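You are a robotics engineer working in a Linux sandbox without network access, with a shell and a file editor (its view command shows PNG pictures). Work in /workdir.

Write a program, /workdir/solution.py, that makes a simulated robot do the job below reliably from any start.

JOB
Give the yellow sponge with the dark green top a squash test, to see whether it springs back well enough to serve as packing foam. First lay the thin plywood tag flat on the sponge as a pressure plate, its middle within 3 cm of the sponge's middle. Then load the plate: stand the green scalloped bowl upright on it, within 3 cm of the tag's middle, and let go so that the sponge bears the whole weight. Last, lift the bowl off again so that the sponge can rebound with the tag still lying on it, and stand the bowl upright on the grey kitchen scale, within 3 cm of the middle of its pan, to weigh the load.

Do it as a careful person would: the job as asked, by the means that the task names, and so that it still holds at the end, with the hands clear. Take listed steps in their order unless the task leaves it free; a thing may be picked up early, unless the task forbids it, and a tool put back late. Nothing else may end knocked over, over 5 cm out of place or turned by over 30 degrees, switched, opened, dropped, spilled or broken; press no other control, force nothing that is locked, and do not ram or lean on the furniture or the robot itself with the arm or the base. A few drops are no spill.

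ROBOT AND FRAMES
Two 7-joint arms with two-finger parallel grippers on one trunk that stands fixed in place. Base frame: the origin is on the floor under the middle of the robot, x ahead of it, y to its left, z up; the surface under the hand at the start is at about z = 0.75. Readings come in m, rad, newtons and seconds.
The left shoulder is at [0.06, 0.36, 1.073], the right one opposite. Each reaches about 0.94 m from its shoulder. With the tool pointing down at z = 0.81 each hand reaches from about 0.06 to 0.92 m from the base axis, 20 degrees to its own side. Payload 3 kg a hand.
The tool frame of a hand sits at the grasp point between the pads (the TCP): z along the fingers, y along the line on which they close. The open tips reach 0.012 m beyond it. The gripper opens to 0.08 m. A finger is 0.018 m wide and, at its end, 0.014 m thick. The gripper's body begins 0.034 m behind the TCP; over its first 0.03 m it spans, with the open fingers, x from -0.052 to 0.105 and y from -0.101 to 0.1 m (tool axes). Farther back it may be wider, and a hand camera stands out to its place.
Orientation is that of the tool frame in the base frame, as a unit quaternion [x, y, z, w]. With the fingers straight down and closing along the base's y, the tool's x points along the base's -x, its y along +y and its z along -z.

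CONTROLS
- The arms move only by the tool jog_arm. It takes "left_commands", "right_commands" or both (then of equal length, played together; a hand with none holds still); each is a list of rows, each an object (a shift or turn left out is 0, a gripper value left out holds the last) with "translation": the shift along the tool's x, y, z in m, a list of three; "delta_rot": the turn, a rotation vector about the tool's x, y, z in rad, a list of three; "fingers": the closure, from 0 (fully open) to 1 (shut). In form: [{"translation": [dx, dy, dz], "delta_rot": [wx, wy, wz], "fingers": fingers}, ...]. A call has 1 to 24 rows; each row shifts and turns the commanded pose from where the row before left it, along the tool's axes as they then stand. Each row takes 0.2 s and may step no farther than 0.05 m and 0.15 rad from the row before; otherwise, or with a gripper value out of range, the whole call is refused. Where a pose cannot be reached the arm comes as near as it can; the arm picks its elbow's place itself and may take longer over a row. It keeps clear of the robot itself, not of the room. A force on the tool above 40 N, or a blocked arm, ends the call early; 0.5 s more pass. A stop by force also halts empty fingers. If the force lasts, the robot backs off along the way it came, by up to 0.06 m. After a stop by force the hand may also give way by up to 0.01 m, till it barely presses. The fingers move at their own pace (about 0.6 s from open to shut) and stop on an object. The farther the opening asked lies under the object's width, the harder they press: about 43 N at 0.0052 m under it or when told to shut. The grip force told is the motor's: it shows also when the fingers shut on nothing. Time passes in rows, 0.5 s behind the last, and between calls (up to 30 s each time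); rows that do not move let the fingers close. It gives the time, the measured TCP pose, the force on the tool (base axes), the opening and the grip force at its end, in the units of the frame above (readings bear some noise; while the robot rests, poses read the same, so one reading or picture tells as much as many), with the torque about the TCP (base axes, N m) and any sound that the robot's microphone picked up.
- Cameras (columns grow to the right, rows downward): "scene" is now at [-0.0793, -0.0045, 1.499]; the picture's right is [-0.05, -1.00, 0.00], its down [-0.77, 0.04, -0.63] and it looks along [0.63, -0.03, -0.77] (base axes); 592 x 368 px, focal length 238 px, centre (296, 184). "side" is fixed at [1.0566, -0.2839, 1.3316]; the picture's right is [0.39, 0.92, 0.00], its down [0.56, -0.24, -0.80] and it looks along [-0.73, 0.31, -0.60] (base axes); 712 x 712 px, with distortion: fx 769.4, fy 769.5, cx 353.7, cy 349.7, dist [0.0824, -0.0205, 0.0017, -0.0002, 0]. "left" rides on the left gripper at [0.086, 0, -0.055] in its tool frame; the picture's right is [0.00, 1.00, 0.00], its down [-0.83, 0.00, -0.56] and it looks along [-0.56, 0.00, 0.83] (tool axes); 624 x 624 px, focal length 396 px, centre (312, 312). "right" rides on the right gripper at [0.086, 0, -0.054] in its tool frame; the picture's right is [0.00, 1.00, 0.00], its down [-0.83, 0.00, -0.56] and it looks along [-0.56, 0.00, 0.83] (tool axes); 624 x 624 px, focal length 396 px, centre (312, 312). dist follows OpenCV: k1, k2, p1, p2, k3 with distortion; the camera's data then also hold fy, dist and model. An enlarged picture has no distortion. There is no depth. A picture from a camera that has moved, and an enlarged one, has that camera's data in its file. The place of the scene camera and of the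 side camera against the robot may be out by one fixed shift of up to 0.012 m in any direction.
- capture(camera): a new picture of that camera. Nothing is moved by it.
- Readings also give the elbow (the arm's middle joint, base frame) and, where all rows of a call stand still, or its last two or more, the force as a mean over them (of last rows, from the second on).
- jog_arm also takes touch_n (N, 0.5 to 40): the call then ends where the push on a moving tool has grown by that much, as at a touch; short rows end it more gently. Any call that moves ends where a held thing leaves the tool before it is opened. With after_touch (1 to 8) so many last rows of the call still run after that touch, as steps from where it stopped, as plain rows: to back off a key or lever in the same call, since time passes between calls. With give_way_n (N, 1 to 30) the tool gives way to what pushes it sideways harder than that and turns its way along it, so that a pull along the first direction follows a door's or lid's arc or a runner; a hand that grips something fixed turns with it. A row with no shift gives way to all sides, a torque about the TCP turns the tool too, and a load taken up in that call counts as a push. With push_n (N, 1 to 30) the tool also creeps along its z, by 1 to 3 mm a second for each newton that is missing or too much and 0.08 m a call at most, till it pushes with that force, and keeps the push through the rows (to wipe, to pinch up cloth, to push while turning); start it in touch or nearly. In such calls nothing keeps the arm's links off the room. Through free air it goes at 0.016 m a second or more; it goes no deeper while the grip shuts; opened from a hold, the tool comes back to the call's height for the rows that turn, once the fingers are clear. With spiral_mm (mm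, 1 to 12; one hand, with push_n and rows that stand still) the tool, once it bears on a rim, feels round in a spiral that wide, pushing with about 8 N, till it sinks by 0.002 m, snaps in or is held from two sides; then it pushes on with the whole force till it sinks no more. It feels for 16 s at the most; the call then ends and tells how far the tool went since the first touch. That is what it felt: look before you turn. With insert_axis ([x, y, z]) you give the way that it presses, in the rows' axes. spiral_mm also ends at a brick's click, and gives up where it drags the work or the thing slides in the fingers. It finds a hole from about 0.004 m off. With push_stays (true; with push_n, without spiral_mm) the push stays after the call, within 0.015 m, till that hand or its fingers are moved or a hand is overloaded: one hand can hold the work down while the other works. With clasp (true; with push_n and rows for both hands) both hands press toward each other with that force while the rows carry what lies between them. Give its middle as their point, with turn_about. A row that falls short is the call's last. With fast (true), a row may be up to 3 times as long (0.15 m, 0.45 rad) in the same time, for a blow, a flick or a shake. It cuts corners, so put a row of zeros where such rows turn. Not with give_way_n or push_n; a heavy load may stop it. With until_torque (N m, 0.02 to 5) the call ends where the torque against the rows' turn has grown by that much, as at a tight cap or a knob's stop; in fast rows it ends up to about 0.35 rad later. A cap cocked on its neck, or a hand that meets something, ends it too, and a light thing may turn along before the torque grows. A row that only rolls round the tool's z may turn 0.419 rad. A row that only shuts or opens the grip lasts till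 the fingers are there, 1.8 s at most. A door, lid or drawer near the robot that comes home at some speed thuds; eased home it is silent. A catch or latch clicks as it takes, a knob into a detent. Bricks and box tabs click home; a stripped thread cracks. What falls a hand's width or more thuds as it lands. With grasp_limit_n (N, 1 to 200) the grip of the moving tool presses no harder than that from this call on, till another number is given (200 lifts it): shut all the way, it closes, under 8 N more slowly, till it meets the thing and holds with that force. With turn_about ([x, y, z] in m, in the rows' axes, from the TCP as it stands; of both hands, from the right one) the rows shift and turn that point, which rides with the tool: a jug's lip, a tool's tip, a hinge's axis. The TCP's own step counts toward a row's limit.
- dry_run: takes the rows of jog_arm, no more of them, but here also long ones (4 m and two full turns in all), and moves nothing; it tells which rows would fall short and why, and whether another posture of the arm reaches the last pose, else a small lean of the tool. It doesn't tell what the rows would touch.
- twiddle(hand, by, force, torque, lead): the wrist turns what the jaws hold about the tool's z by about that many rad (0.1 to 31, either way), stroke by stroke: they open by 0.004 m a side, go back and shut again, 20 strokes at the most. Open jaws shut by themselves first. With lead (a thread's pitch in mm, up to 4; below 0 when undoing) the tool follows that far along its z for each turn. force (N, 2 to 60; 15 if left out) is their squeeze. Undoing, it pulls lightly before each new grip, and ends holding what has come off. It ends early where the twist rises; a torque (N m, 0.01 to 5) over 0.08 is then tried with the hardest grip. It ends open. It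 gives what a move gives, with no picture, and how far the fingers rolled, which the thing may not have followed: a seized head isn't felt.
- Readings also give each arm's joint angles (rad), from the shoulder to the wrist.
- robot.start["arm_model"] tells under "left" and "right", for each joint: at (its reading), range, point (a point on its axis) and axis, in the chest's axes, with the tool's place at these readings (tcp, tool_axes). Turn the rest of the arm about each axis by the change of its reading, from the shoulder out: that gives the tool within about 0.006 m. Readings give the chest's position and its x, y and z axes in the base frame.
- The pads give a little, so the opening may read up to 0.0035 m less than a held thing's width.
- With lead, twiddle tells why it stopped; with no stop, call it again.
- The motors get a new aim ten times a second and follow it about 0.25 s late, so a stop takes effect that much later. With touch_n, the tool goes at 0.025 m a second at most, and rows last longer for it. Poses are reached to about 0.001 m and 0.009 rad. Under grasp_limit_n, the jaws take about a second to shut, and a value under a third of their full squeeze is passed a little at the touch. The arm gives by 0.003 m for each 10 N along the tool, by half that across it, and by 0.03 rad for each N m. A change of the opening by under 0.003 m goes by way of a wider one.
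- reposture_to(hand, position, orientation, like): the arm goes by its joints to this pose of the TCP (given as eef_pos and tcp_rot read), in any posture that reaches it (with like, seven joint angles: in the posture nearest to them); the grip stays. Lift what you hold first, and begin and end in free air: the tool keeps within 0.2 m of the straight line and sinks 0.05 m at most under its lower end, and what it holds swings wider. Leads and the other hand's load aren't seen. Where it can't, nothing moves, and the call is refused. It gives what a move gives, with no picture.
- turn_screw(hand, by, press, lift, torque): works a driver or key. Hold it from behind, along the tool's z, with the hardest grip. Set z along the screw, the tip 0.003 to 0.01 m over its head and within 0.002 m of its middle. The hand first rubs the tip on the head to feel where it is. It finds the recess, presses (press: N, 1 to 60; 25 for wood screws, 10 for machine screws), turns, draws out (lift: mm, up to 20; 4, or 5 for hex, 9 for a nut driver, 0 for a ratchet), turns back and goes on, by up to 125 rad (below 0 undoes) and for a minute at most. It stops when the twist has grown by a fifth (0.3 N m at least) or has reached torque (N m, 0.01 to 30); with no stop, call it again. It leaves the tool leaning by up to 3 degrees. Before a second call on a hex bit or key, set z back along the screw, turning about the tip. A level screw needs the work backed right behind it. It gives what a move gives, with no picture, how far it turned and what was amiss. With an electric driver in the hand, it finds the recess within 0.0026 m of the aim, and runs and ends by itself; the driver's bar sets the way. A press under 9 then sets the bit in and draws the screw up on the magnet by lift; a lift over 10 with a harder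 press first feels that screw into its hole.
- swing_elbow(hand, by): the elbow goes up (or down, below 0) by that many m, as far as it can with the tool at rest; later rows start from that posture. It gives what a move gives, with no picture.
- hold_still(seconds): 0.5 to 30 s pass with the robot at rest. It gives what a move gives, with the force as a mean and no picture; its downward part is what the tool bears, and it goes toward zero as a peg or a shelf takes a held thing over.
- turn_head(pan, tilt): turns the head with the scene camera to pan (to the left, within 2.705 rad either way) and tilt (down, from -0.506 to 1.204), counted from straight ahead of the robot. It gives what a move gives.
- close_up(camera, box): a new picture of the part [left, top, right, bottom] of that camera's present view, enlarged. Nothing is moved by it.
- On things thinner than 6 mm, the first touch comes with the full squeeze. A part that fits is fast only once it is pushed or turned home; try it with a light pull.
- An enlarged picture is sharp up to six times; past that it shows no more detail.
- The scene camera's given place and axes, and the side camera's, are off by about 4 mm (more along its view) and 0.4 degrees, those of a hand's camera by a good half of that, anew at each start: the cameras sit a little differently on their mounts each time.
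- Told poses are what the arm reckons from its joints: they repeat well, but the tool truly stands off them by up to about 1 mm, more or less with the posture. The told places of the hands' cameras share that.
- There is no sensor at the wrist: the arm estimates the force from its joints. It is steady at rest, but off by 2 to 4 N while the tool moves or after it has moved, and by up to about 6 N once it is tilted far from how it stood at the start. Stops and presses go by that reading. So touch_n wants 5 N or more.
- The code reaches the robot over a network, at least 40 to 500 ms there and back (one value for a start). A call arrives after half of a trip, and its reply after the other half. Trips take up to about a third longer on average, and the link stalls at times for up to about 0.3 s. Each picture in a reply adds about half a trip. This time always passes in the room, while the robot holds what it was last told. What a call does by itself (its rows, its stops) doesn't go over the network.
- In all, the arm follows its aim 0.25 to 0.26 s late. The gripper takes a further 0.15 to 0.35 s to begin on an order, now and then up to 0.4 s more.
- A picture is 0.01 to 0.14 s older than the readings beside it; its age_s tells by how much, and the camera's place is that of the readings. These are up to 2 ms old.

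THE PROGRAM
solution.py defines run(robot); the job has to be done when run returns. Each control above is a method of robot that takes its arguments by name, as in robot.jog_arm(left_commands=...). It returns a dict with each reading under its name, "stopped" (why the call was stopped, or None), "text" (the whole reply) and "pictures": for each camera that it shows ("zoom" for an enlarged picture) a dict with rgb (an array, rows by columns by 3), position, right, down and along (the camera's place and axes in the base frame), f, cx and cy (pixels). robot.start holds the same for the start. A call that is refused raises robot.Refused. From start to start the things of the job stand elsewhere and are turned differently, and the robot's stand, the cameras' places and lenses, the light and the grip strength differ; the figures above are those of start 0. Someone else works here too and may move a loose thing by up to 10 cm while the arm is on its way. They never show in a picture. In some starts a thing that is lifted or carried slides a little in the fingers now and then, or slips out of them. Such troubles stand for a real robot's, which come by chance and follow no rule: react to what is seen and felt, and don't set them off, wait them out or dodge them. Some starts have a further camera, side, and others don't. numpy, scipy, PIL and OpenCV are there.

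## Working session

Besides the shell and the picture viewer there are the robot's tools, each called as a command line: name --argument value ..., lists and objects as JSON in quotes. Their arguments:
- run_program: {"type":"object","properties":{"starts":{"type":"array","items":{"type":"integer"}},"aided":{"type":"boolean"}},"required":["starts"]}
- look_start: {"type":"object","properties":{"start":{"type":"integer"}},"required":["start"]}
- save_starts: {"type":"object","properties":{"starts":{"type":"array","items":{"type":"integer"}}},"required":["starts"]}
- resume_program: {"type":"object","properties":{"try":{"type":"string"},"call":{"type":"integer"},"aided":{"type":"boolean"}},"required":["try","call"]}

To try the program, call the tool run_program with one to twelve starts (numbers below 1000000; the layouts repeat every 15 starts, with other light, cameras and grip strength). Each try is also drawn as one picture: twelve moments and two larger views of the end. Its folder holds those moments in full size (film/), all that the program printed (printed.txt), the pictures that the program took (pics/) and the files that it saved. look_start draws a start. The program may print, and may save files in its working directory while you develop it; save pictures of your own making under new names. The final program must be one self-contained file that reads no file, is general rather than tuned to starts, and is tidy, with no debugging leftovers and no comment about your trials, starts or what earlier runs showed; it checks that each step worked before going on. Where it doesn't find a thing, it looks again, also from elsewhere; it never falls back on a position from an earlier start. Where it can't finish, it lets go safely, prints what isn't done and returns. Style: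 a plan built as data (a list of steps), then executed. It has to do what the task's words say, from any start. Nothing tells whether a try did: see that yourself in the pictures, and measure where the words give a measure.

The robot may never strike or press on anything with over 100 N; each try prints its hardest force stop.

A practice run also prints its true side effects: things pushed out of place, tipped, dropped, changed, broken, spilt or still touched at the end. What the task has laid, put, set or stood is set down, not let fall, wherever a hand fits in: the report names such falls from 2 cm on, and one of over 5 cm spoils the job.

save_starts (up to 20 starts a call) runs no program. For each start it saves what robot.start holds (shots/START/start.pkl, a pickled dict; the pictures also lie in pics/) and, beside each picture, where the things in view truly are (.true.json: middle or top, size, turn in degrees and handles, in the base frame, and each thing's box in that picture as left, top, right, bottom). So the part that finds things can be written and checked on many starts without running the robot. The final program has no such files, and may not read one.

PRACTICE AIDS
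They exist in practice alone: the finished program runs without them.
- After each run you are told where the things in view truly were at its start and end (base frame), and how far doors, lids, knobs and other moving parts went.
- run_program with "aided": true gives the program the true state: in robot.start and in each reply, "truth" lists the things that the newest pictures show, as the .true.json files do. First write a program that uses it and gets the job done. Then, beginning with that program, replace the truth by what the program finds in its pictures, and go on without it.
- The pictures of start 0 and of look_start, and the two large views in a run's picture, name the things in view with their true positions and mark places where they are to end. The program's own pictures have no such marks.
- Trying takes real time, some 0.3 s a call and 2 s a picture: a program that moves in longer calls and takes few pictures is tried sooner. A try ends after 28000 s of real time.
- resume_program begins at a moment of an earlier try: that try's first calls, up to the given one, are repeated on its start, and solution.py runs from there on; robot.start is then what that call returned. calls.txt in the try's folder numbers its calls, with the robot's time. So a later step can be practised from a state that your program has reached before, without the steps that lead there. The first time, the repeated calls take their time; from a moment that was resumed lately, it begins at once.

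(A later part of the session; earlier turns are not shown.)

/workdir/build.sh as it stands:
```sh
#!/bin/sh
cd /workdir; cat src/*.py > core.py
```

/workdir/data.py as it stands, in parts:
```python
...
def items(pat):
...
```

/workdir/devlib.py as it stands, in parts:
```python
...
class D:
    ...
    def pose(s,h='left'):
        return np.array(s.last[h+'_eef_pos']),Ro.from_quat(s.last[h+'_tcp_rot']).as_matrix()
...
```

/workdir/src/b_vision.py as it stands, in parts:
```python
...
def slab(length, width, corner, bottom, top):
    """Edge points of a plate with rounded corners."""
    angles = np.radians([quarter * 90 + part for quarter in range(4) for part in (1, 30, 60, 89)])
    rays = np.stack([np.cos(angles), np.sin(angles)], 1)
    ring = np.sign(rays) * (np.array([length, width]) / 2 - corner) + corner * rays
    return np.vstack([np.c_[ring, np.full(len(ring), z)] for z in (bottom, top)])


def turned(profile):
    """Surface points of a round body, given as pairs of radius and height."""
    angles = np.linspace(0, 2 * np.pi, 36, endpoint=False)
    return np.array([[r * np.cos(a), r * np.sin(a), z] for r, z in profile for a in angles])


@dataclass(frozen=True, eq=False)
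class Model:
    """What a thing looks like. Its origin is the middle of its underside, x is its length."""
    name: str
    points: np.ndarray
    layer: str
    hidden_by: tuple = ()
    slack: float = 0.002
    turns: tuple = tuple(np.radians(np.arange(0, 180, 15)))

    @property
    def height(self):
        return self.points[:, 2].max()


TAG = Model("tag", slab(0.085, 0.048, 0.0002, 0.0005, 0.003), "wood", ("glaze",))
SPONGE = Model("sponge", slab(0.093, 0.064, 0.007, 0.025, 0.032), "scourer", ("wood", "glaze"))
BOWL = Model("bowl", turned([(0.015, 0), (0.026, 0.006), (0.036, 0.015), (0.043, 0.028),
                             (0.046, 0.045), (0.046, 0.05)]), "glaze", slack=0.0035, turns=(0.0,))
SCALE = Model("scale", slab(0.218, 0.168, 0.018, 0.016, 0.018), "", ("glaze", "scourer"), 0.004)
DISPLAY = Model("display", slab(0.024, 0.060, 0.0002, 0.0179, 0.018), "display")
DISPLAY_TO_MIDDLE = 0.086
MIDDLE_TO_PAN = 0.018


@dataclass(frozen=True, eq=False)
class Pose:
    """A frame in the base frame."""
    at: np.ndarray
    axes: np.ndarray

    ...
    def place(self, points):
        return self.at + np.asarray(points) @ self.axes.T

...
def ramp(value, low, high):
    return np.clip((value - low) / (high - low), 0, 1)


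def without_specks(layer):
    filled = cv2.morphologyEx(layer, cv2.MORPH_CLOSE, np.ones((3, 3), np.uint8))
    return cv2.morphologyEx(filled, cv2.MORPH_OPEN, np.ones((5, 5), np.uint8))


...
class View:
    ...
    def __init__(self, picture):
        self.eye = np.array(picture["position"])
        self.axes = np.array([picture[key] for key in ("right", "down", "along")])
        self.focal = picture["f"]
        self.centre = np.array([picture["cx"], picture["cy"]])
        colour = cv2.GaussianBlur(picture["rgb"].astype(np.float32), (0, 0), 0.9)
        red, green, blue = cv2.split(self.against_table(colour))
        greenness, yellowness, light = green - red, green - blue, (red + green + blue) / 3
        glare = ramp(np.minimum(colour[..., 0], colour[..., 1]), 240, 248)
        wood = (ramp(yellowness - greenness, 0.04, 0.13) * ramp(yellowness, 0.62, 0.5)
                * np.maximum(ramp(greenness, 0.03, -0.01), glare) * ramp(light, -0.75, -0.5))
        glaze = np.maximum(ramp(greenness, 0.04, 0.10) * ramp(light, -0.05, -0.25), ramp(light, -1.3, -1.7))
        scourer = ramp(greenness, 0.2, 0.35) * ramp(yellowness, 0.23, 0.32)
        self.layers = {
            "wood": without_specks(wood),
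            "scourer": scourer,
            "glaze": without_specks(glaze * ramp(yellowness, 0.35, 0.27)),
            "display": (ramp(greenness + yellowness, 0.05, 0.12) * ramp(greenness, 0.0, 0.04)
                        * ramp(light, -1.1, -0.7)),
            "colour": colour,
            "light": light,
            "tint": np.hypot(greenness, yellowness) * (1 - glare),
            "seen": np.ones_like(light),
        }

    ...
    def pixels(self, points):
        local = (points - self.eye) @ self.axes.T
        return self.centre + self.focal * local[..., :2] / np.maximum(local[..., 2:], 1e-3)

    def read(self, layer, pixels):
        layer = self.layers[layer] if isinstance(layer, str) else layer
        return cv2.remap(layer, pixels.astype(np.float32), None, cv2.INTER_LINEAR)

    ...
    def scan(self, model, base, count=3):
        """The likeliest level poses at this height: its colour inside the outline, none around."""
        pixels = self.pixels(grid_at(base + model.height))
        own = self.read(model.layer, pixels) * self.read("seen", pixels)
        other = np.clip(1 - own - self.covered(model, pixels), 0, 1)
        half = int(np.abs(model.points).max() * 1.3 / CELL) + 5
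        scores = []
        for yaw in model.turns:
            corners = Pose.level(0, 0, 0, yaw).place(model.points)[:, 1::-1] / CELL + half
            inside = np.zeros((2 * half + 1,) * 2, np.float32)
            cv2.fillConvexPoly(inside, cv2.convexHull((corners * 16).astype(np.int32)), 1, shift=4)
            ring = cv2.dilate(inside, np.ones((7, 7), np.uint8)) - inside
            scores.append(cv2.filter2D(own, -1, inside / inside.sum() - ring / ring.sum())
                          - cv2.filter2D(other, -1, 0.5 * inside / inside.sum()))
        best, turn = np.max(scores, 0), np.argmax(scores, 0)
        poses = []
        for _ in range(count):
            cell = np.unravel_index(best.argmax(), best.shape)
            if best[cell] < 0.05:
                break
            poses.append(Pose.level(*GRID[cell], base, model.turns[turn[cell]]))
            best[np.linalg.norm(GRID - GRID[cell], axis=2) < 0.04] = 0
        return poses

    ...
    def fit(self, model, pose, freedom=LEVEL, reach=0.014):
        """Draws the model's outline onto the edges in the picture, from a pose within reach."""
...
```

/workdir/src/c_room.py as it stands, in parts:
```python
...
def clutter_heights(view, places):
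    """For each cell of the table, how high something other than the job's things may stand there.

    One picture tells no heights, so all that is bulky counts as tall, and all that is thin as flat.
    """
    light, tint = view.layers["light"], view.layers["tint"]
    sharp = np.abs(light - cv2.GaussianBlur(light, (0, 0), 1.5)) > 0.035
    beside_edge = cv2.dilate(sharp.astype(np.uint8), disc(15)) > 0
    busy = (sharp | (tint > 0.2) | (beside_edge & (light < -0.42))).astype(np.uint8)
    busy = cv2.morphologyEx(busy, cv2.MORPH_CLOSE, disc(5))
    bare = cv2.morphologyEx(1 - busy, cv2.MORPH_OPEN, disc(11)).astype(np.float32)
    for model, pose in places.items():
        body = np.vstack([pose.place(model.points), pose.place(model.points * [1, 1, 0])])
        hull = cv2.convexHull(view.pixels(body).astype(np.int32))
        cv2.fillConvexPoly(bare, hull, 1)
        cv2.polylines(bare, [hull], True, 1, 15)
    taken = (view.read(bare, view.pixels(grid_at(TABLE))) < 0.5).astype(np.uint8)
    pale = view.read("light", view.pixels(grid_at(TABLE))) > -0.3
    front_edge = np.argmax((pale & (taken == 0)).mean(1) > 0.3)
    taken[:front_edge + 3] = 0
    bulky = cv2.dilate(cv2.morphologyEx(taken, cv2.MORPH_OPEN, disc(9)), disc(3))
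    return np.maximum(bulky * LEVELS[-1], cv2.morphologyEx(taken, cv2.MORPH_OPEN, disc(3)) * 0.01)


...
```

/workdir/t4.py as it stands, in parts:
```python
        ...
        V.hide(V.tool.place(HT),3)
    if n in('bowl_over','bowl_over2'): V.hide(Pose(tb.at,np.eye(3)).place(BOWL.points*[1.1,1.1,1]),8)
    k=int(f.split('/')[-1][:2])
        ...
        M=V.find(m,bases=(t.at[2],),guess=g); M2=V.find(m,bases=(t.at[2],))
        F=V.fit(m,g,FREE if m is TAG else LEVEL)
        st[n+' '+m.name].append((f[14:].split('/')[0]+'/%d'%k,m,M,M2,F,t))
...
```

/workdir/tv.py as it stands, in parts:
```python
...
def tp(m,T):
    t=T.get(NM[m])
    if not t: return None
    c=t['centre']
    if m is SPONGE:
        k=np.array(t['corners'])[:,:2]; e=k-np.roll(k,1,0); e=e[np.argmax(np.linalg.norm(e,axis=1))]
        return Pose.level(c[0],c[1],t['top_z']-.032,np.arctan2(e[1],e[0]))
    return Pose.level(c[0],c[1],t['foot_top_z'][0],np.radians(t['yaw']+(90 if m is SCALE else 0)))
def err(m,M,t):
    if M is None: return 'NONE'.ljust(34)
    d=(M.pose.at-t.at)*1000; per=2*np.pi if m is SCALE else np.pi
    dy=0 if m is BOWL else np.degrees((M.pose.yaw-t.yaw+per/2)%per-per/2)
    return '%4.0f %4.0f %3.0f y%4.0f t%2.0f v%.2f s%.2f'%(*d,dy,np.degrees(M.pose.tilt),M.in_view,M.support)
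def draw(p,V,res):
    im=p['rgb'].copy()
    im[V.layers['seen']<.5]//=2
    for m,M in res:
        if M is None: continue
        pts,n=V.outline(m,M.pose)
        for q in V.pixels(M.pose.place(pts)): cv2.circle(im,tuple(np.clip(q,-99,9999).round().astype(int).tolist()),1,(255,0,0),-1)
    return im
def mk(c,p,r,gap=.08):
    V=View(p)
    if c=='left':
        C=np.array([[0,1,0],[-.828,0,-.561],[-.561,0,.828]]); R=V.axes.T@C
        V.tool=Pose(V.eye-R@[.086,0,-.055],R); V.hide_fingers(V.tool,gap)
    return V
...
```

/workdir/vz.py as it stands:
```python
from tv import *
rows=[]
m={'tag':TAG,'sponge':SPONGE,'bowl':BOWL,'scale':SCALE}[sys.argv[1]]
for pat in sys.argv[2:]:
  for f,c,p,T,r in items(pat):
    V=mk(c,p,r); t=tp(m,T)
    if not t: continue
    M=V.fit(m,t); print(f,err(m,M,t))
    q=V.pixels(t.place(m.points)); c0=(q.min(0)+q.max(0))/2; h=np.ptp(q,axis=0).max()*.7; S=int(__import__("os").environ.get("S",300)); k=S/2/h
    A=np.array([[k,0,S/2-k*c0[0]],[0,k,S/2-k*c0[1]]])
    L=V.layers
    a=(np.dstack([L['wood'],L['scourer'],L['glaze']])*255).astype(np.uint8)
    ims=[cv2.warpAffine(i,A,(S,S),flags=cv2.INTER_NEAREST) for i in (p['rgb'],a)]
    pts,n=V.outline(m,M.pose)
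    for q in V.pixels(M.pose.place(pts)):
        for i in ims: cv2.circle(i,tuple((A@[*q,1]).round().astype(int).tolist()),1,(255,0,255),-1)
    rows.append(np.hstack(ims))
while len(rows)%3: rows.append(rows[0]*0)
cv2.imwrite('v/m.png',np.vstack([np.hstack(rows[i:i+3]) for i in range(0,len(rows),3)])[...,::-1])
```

View /workdir/v/m.png

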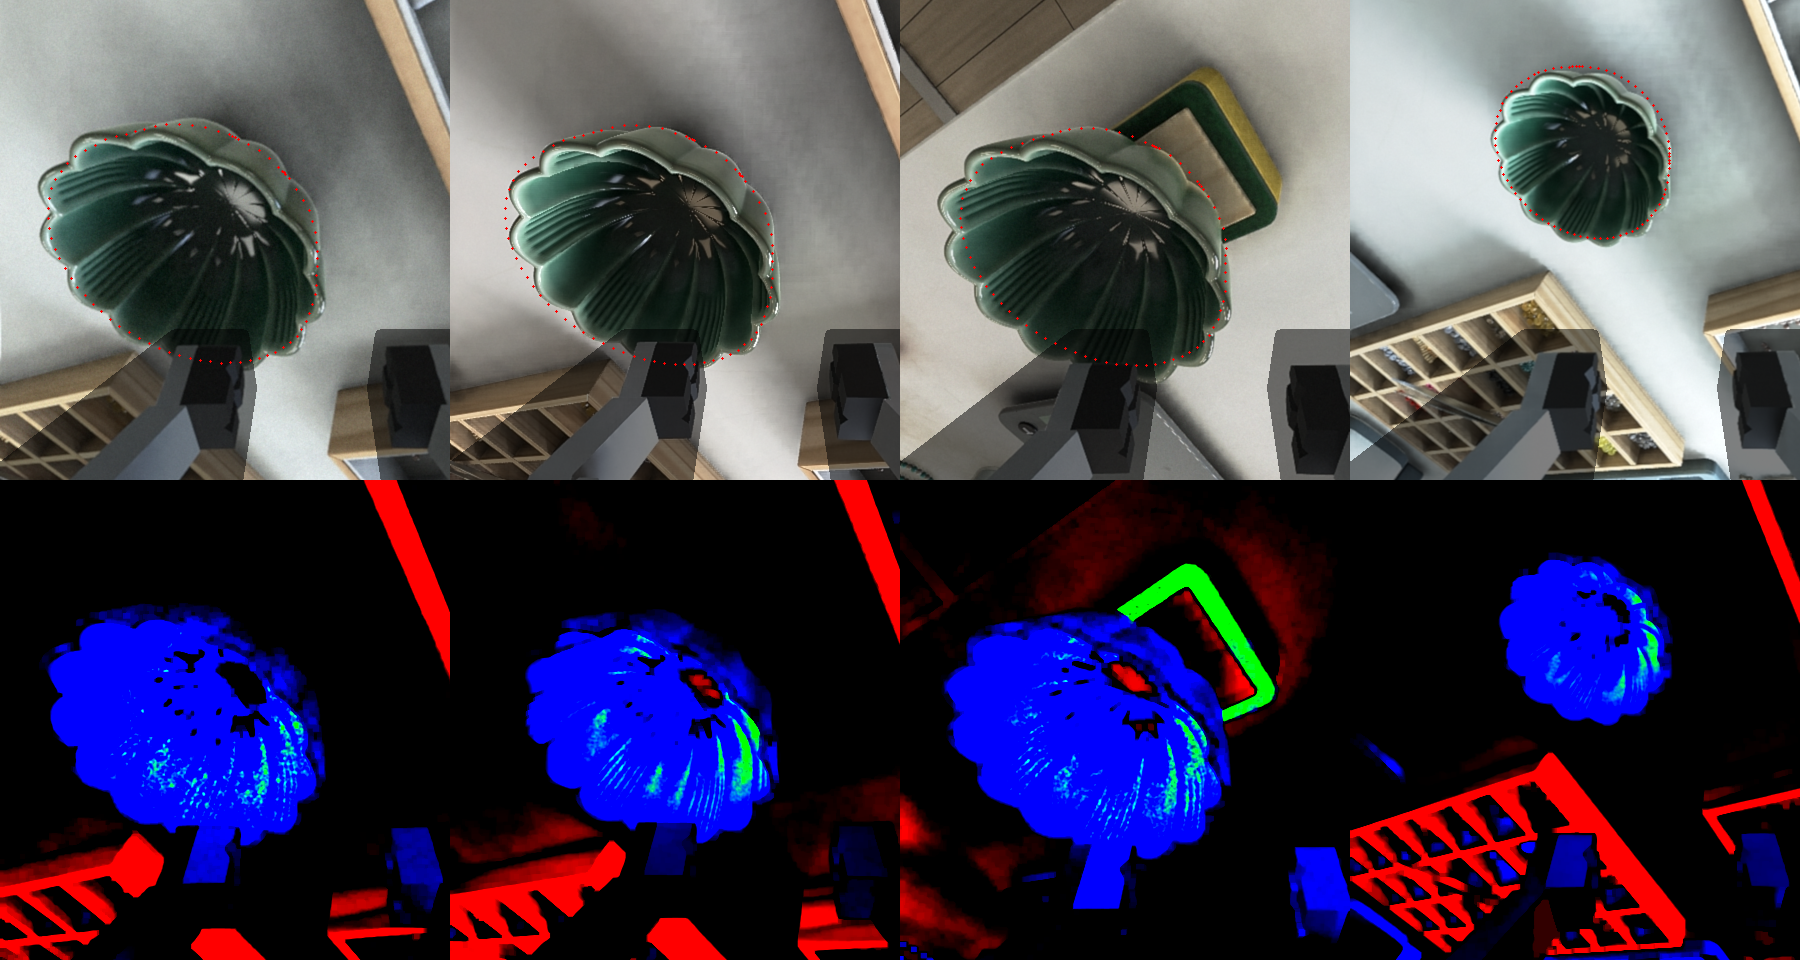

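```bash
cd /workdir && python3 - <<'E'
s=open('src/b_vision.py').read()
a=s.index('@dataclass(frozen=True, eq=False)\nclass Model');b=s.index('DISPLAY_TO_MIDDLE =')
s=s[:a]+'''@dataclass(frozen=True, eq=False)
class Model:
    """A thing's shape. Its origin is the middle of its underside, and x runs along its length.

    `face` is the part that is looked for in the picture layer `layer`, or by its edges alone.
    """
    name: str
    body: np.ndarray
    face: np.ndarray
    layer: str | None
    hidden_by: tuple = ()
    slack: float = 0.002
    round: bool = False
    may_lean: bool = False

    @property
    def height(self):
        return self.face[:, 2].max()


TAG = Model("tag", slab(0.085, 0.048, 0, 0, 0.003), slab(0.085, 0.048, 0, 0.0005, 0.003),
            "wood", hidden_by=("glaze",), may_lean=True)
SPONGE = Model("sponge", slab(0.093, 0.064, 0.007, 0, 0.032), slab(0.093, 0.064, 0.007, 0.025, 0.032),
               "scourer", hidden_by=("wood", "glaze"))
BOWL = Model("bowl", turned([(0.015, 0), (0.036, 0.014), (0.045, 0.03), (0.049, 0.05)]),
             turned([(0.0435, 0.0495)]), "hollow", slack=0.0035, round=True, may_lean=True)
SCALE = Model("scale", slab(0.22, 0.17, 0.018, 0, 0.018), slab(0.218, 0.168, 0.018, 0.016, 0.018),
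              None, hidden_by=("glaze", "scourer"), slack=0.004)
DISPLAY = Model("display", *[slab(0.024, 0.060, 0, 0.0179, 0.018)] * 2, "display")
'''+s[b:]
s=s.replace('model.points','model.face')
s=s.replace('for yaw in model.turns:','for yaw in turns:').replace('        scores = []\n','        turns = [0.0] if model.round else np.radians(np.arange(0, 180, 15))\n        scores = []\n').replace('model.turns[turn[cell]]','turns[turn[cell]]')
s=s.replace('''            "display": (''','''            "hollow": without_specks(np.maximum(ramp(greenness, 0.16, 0.3), ramp(light, -1.1, -1.5))
                                     * ramp(yellowness - 0.5 * greenness, 0.11, 0.06)),
            "display": (''')
open('src/b_vision.py','w').write(s)
s=open('src/c_room.py').read()
s=s.replace("""        body = np.vstack([pose.place(model.points), pose.place(model.points * [1, 1, 0])])
        hull = cv2.convexHull(view.pixels(body).astype(np.int32))""","""        hull = cv2.convexHull(view.pixels(pose.place(model.body)).astype(np.int32))""").replace('model.points','model.body')
open('src/c_room.py','w').write(s)
E
sed -i 's/BOWL.points/BOWL.body/; s/FREE if m is TAG else LEVEL/FREE if m.may_lean else LEVEL/' t4.py; sed -i 's/m.points/m.body/' vz.py
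./build.sh; python3 t4.py | grep -A3 " bowl "; python3 tv.py 'runs/005_start*/zoom.pkl' 'runs/005_start*/high.pkl' | cut -c1-15,85-120; cat > t6.py <<'E'
from tv import *
ims=[]
for f in ['runs/006_start7/12_bowl_pre.pkl','runs/006_start14/15_bowl_pre.pkl','runs/006_start2/17_bowl_pre.pkl','runs/006_start6/13_bowl_stood.pkl']:
  for f,c,p,T,r in items(f):
    V=mk(c,p,r,.036); t=tp(BOWL,T); M=V.fit(BOWL,t); print(err(BOWL,M,t))
    im=draw(p,V,[(BOWL,M)]); a=(np.dstack([V.layers[k] for k in('wood','scourer','hollow')])*255).astype(np.uint8)
    ims.append(np.vstack([im[80:560,:450],a[80:560,:450]]))
cv2.imwrite('v/m.png',np.hstack(ims)[...,::-1])
E
python3 t6.py
```

```text
== bowl_above bowl 20
  guess none []  d med 1.8 max 4.1 (6/14) z 0..0 tilt 0 view min 1.00 sup min 0.81
  scan  none []  d med 1.9 max 4.1 (6/14) z 0..0 tilt 0 view min 1.00 sup min 0.86
  free  none []  d med 4.1 max 5.8 (0/14) z 1..12 tilt 3 view min 1.00 sup min 0.82
== bowl_pre bowl 20
  guess none []  d med 2.0 max 6.2 (2/17) z 0..0 tilt 0 view min 0.82 sup min 0.77
  scan  none []  d med 2.0 max 6.2 (2/17) z 0..0 tilt 0 view min 0.82 sup min 0.77
  free  none []  d med 4.8 max 7.4 (9/20) z -2..10 tilt 5 view min 0.84 sup min 0.79
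--
== bowl_stood bowl 20
  guess none []  d med 1.5 max 4.2 (13/17) z 0..0 tilt 0 view min 1.00 sup min 0.85
  scan  none []  d med 1.6 max 4.4 (13/17) z 0..0 tilt 0 view min 1.00 sup min 0.85
  free  none []  d med 3.5 max 5.2 (0/13) z -0..12 tilt 3 view min 1.00 sup min 0.85
start0/zoom   |99|  -3    2   0 y   0 t 0 v1.00 s1.
start1/zoom   |99|  12   -6   0 y   0 t 0 v1.00 s0.
start10/zoom  |99|  12   13   0 y   0 t 0 v1.00 s0.
start11/zoom  |99|  -5   -7   0 y   0 t 0 v1.00 s0.
start2/zoom   |99|   2    8   0 y   0 t 0 v1.00 s0.
start3/zoom   |00|   4   -1   0 y   0 t 0 v1.00 s0.
start4/zoom   |00|  -4   -1   0 y   0 t 0 v1.00 s0.
start5/zoom   |00|   6   -8   0 y   0 t 0 v1.00 s1.
start6/zoom   |99|  -1   13   0 y   0 t 0 v1.00 s0.
start7/zoom   |99|   8    1   0 y   0 t 0 v1.00 s1.
start8/zoom   |98|   5   -6   0 y   0 t 0 v1.00 s0.
start9/zoom   |00|   4   -1   0 y   0 t 0 v1.00 s0.
start0/high   |00|   0    1   0 y   0 t 0 v1.00 s0.
start1/high   |98|  -1    3   0 y   0 t 0 v0.79 s0.
start10/high  |99|   2   -3   0 y   0 t 0 v0.76 s0.
start11/high  |00|   1    1   0 y   0 t 0 v1.00 s0.
start2/high   |98|   5    3   0 y   0 t 0 v0.84 s0.
start3/high   |00|   2   -2   0 y   0 t 0 v1.00 s0.
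start4/high   |00|   0   -1   0 y   0 t 0 v1.00 s0.
start5/high   |99|  -1   -2   0 y   0 t 0 v1.00 s0.
start6/high   |99|   2   -1   0 y   0 t 0 v1.00 s0.
start7/high   |99|  -0    4   0 y   0 t 0 v0.60 s0.
start8/high   |00|   0   -4   0 y   0 t 0 v1.00 s0.
start9/high   |99|   1    1   0 y   0 t 0 v1.00 s0.
  -2    5   5 y   0 t 0 v0.85 s0.85
  -0    2   0 y   0 t 0 v0.85 s0.90
  -2    4   9 y   0 t 0 v0.84 s0.82
   2    1   5 y   0 t 0 v1.00 s0.96
```

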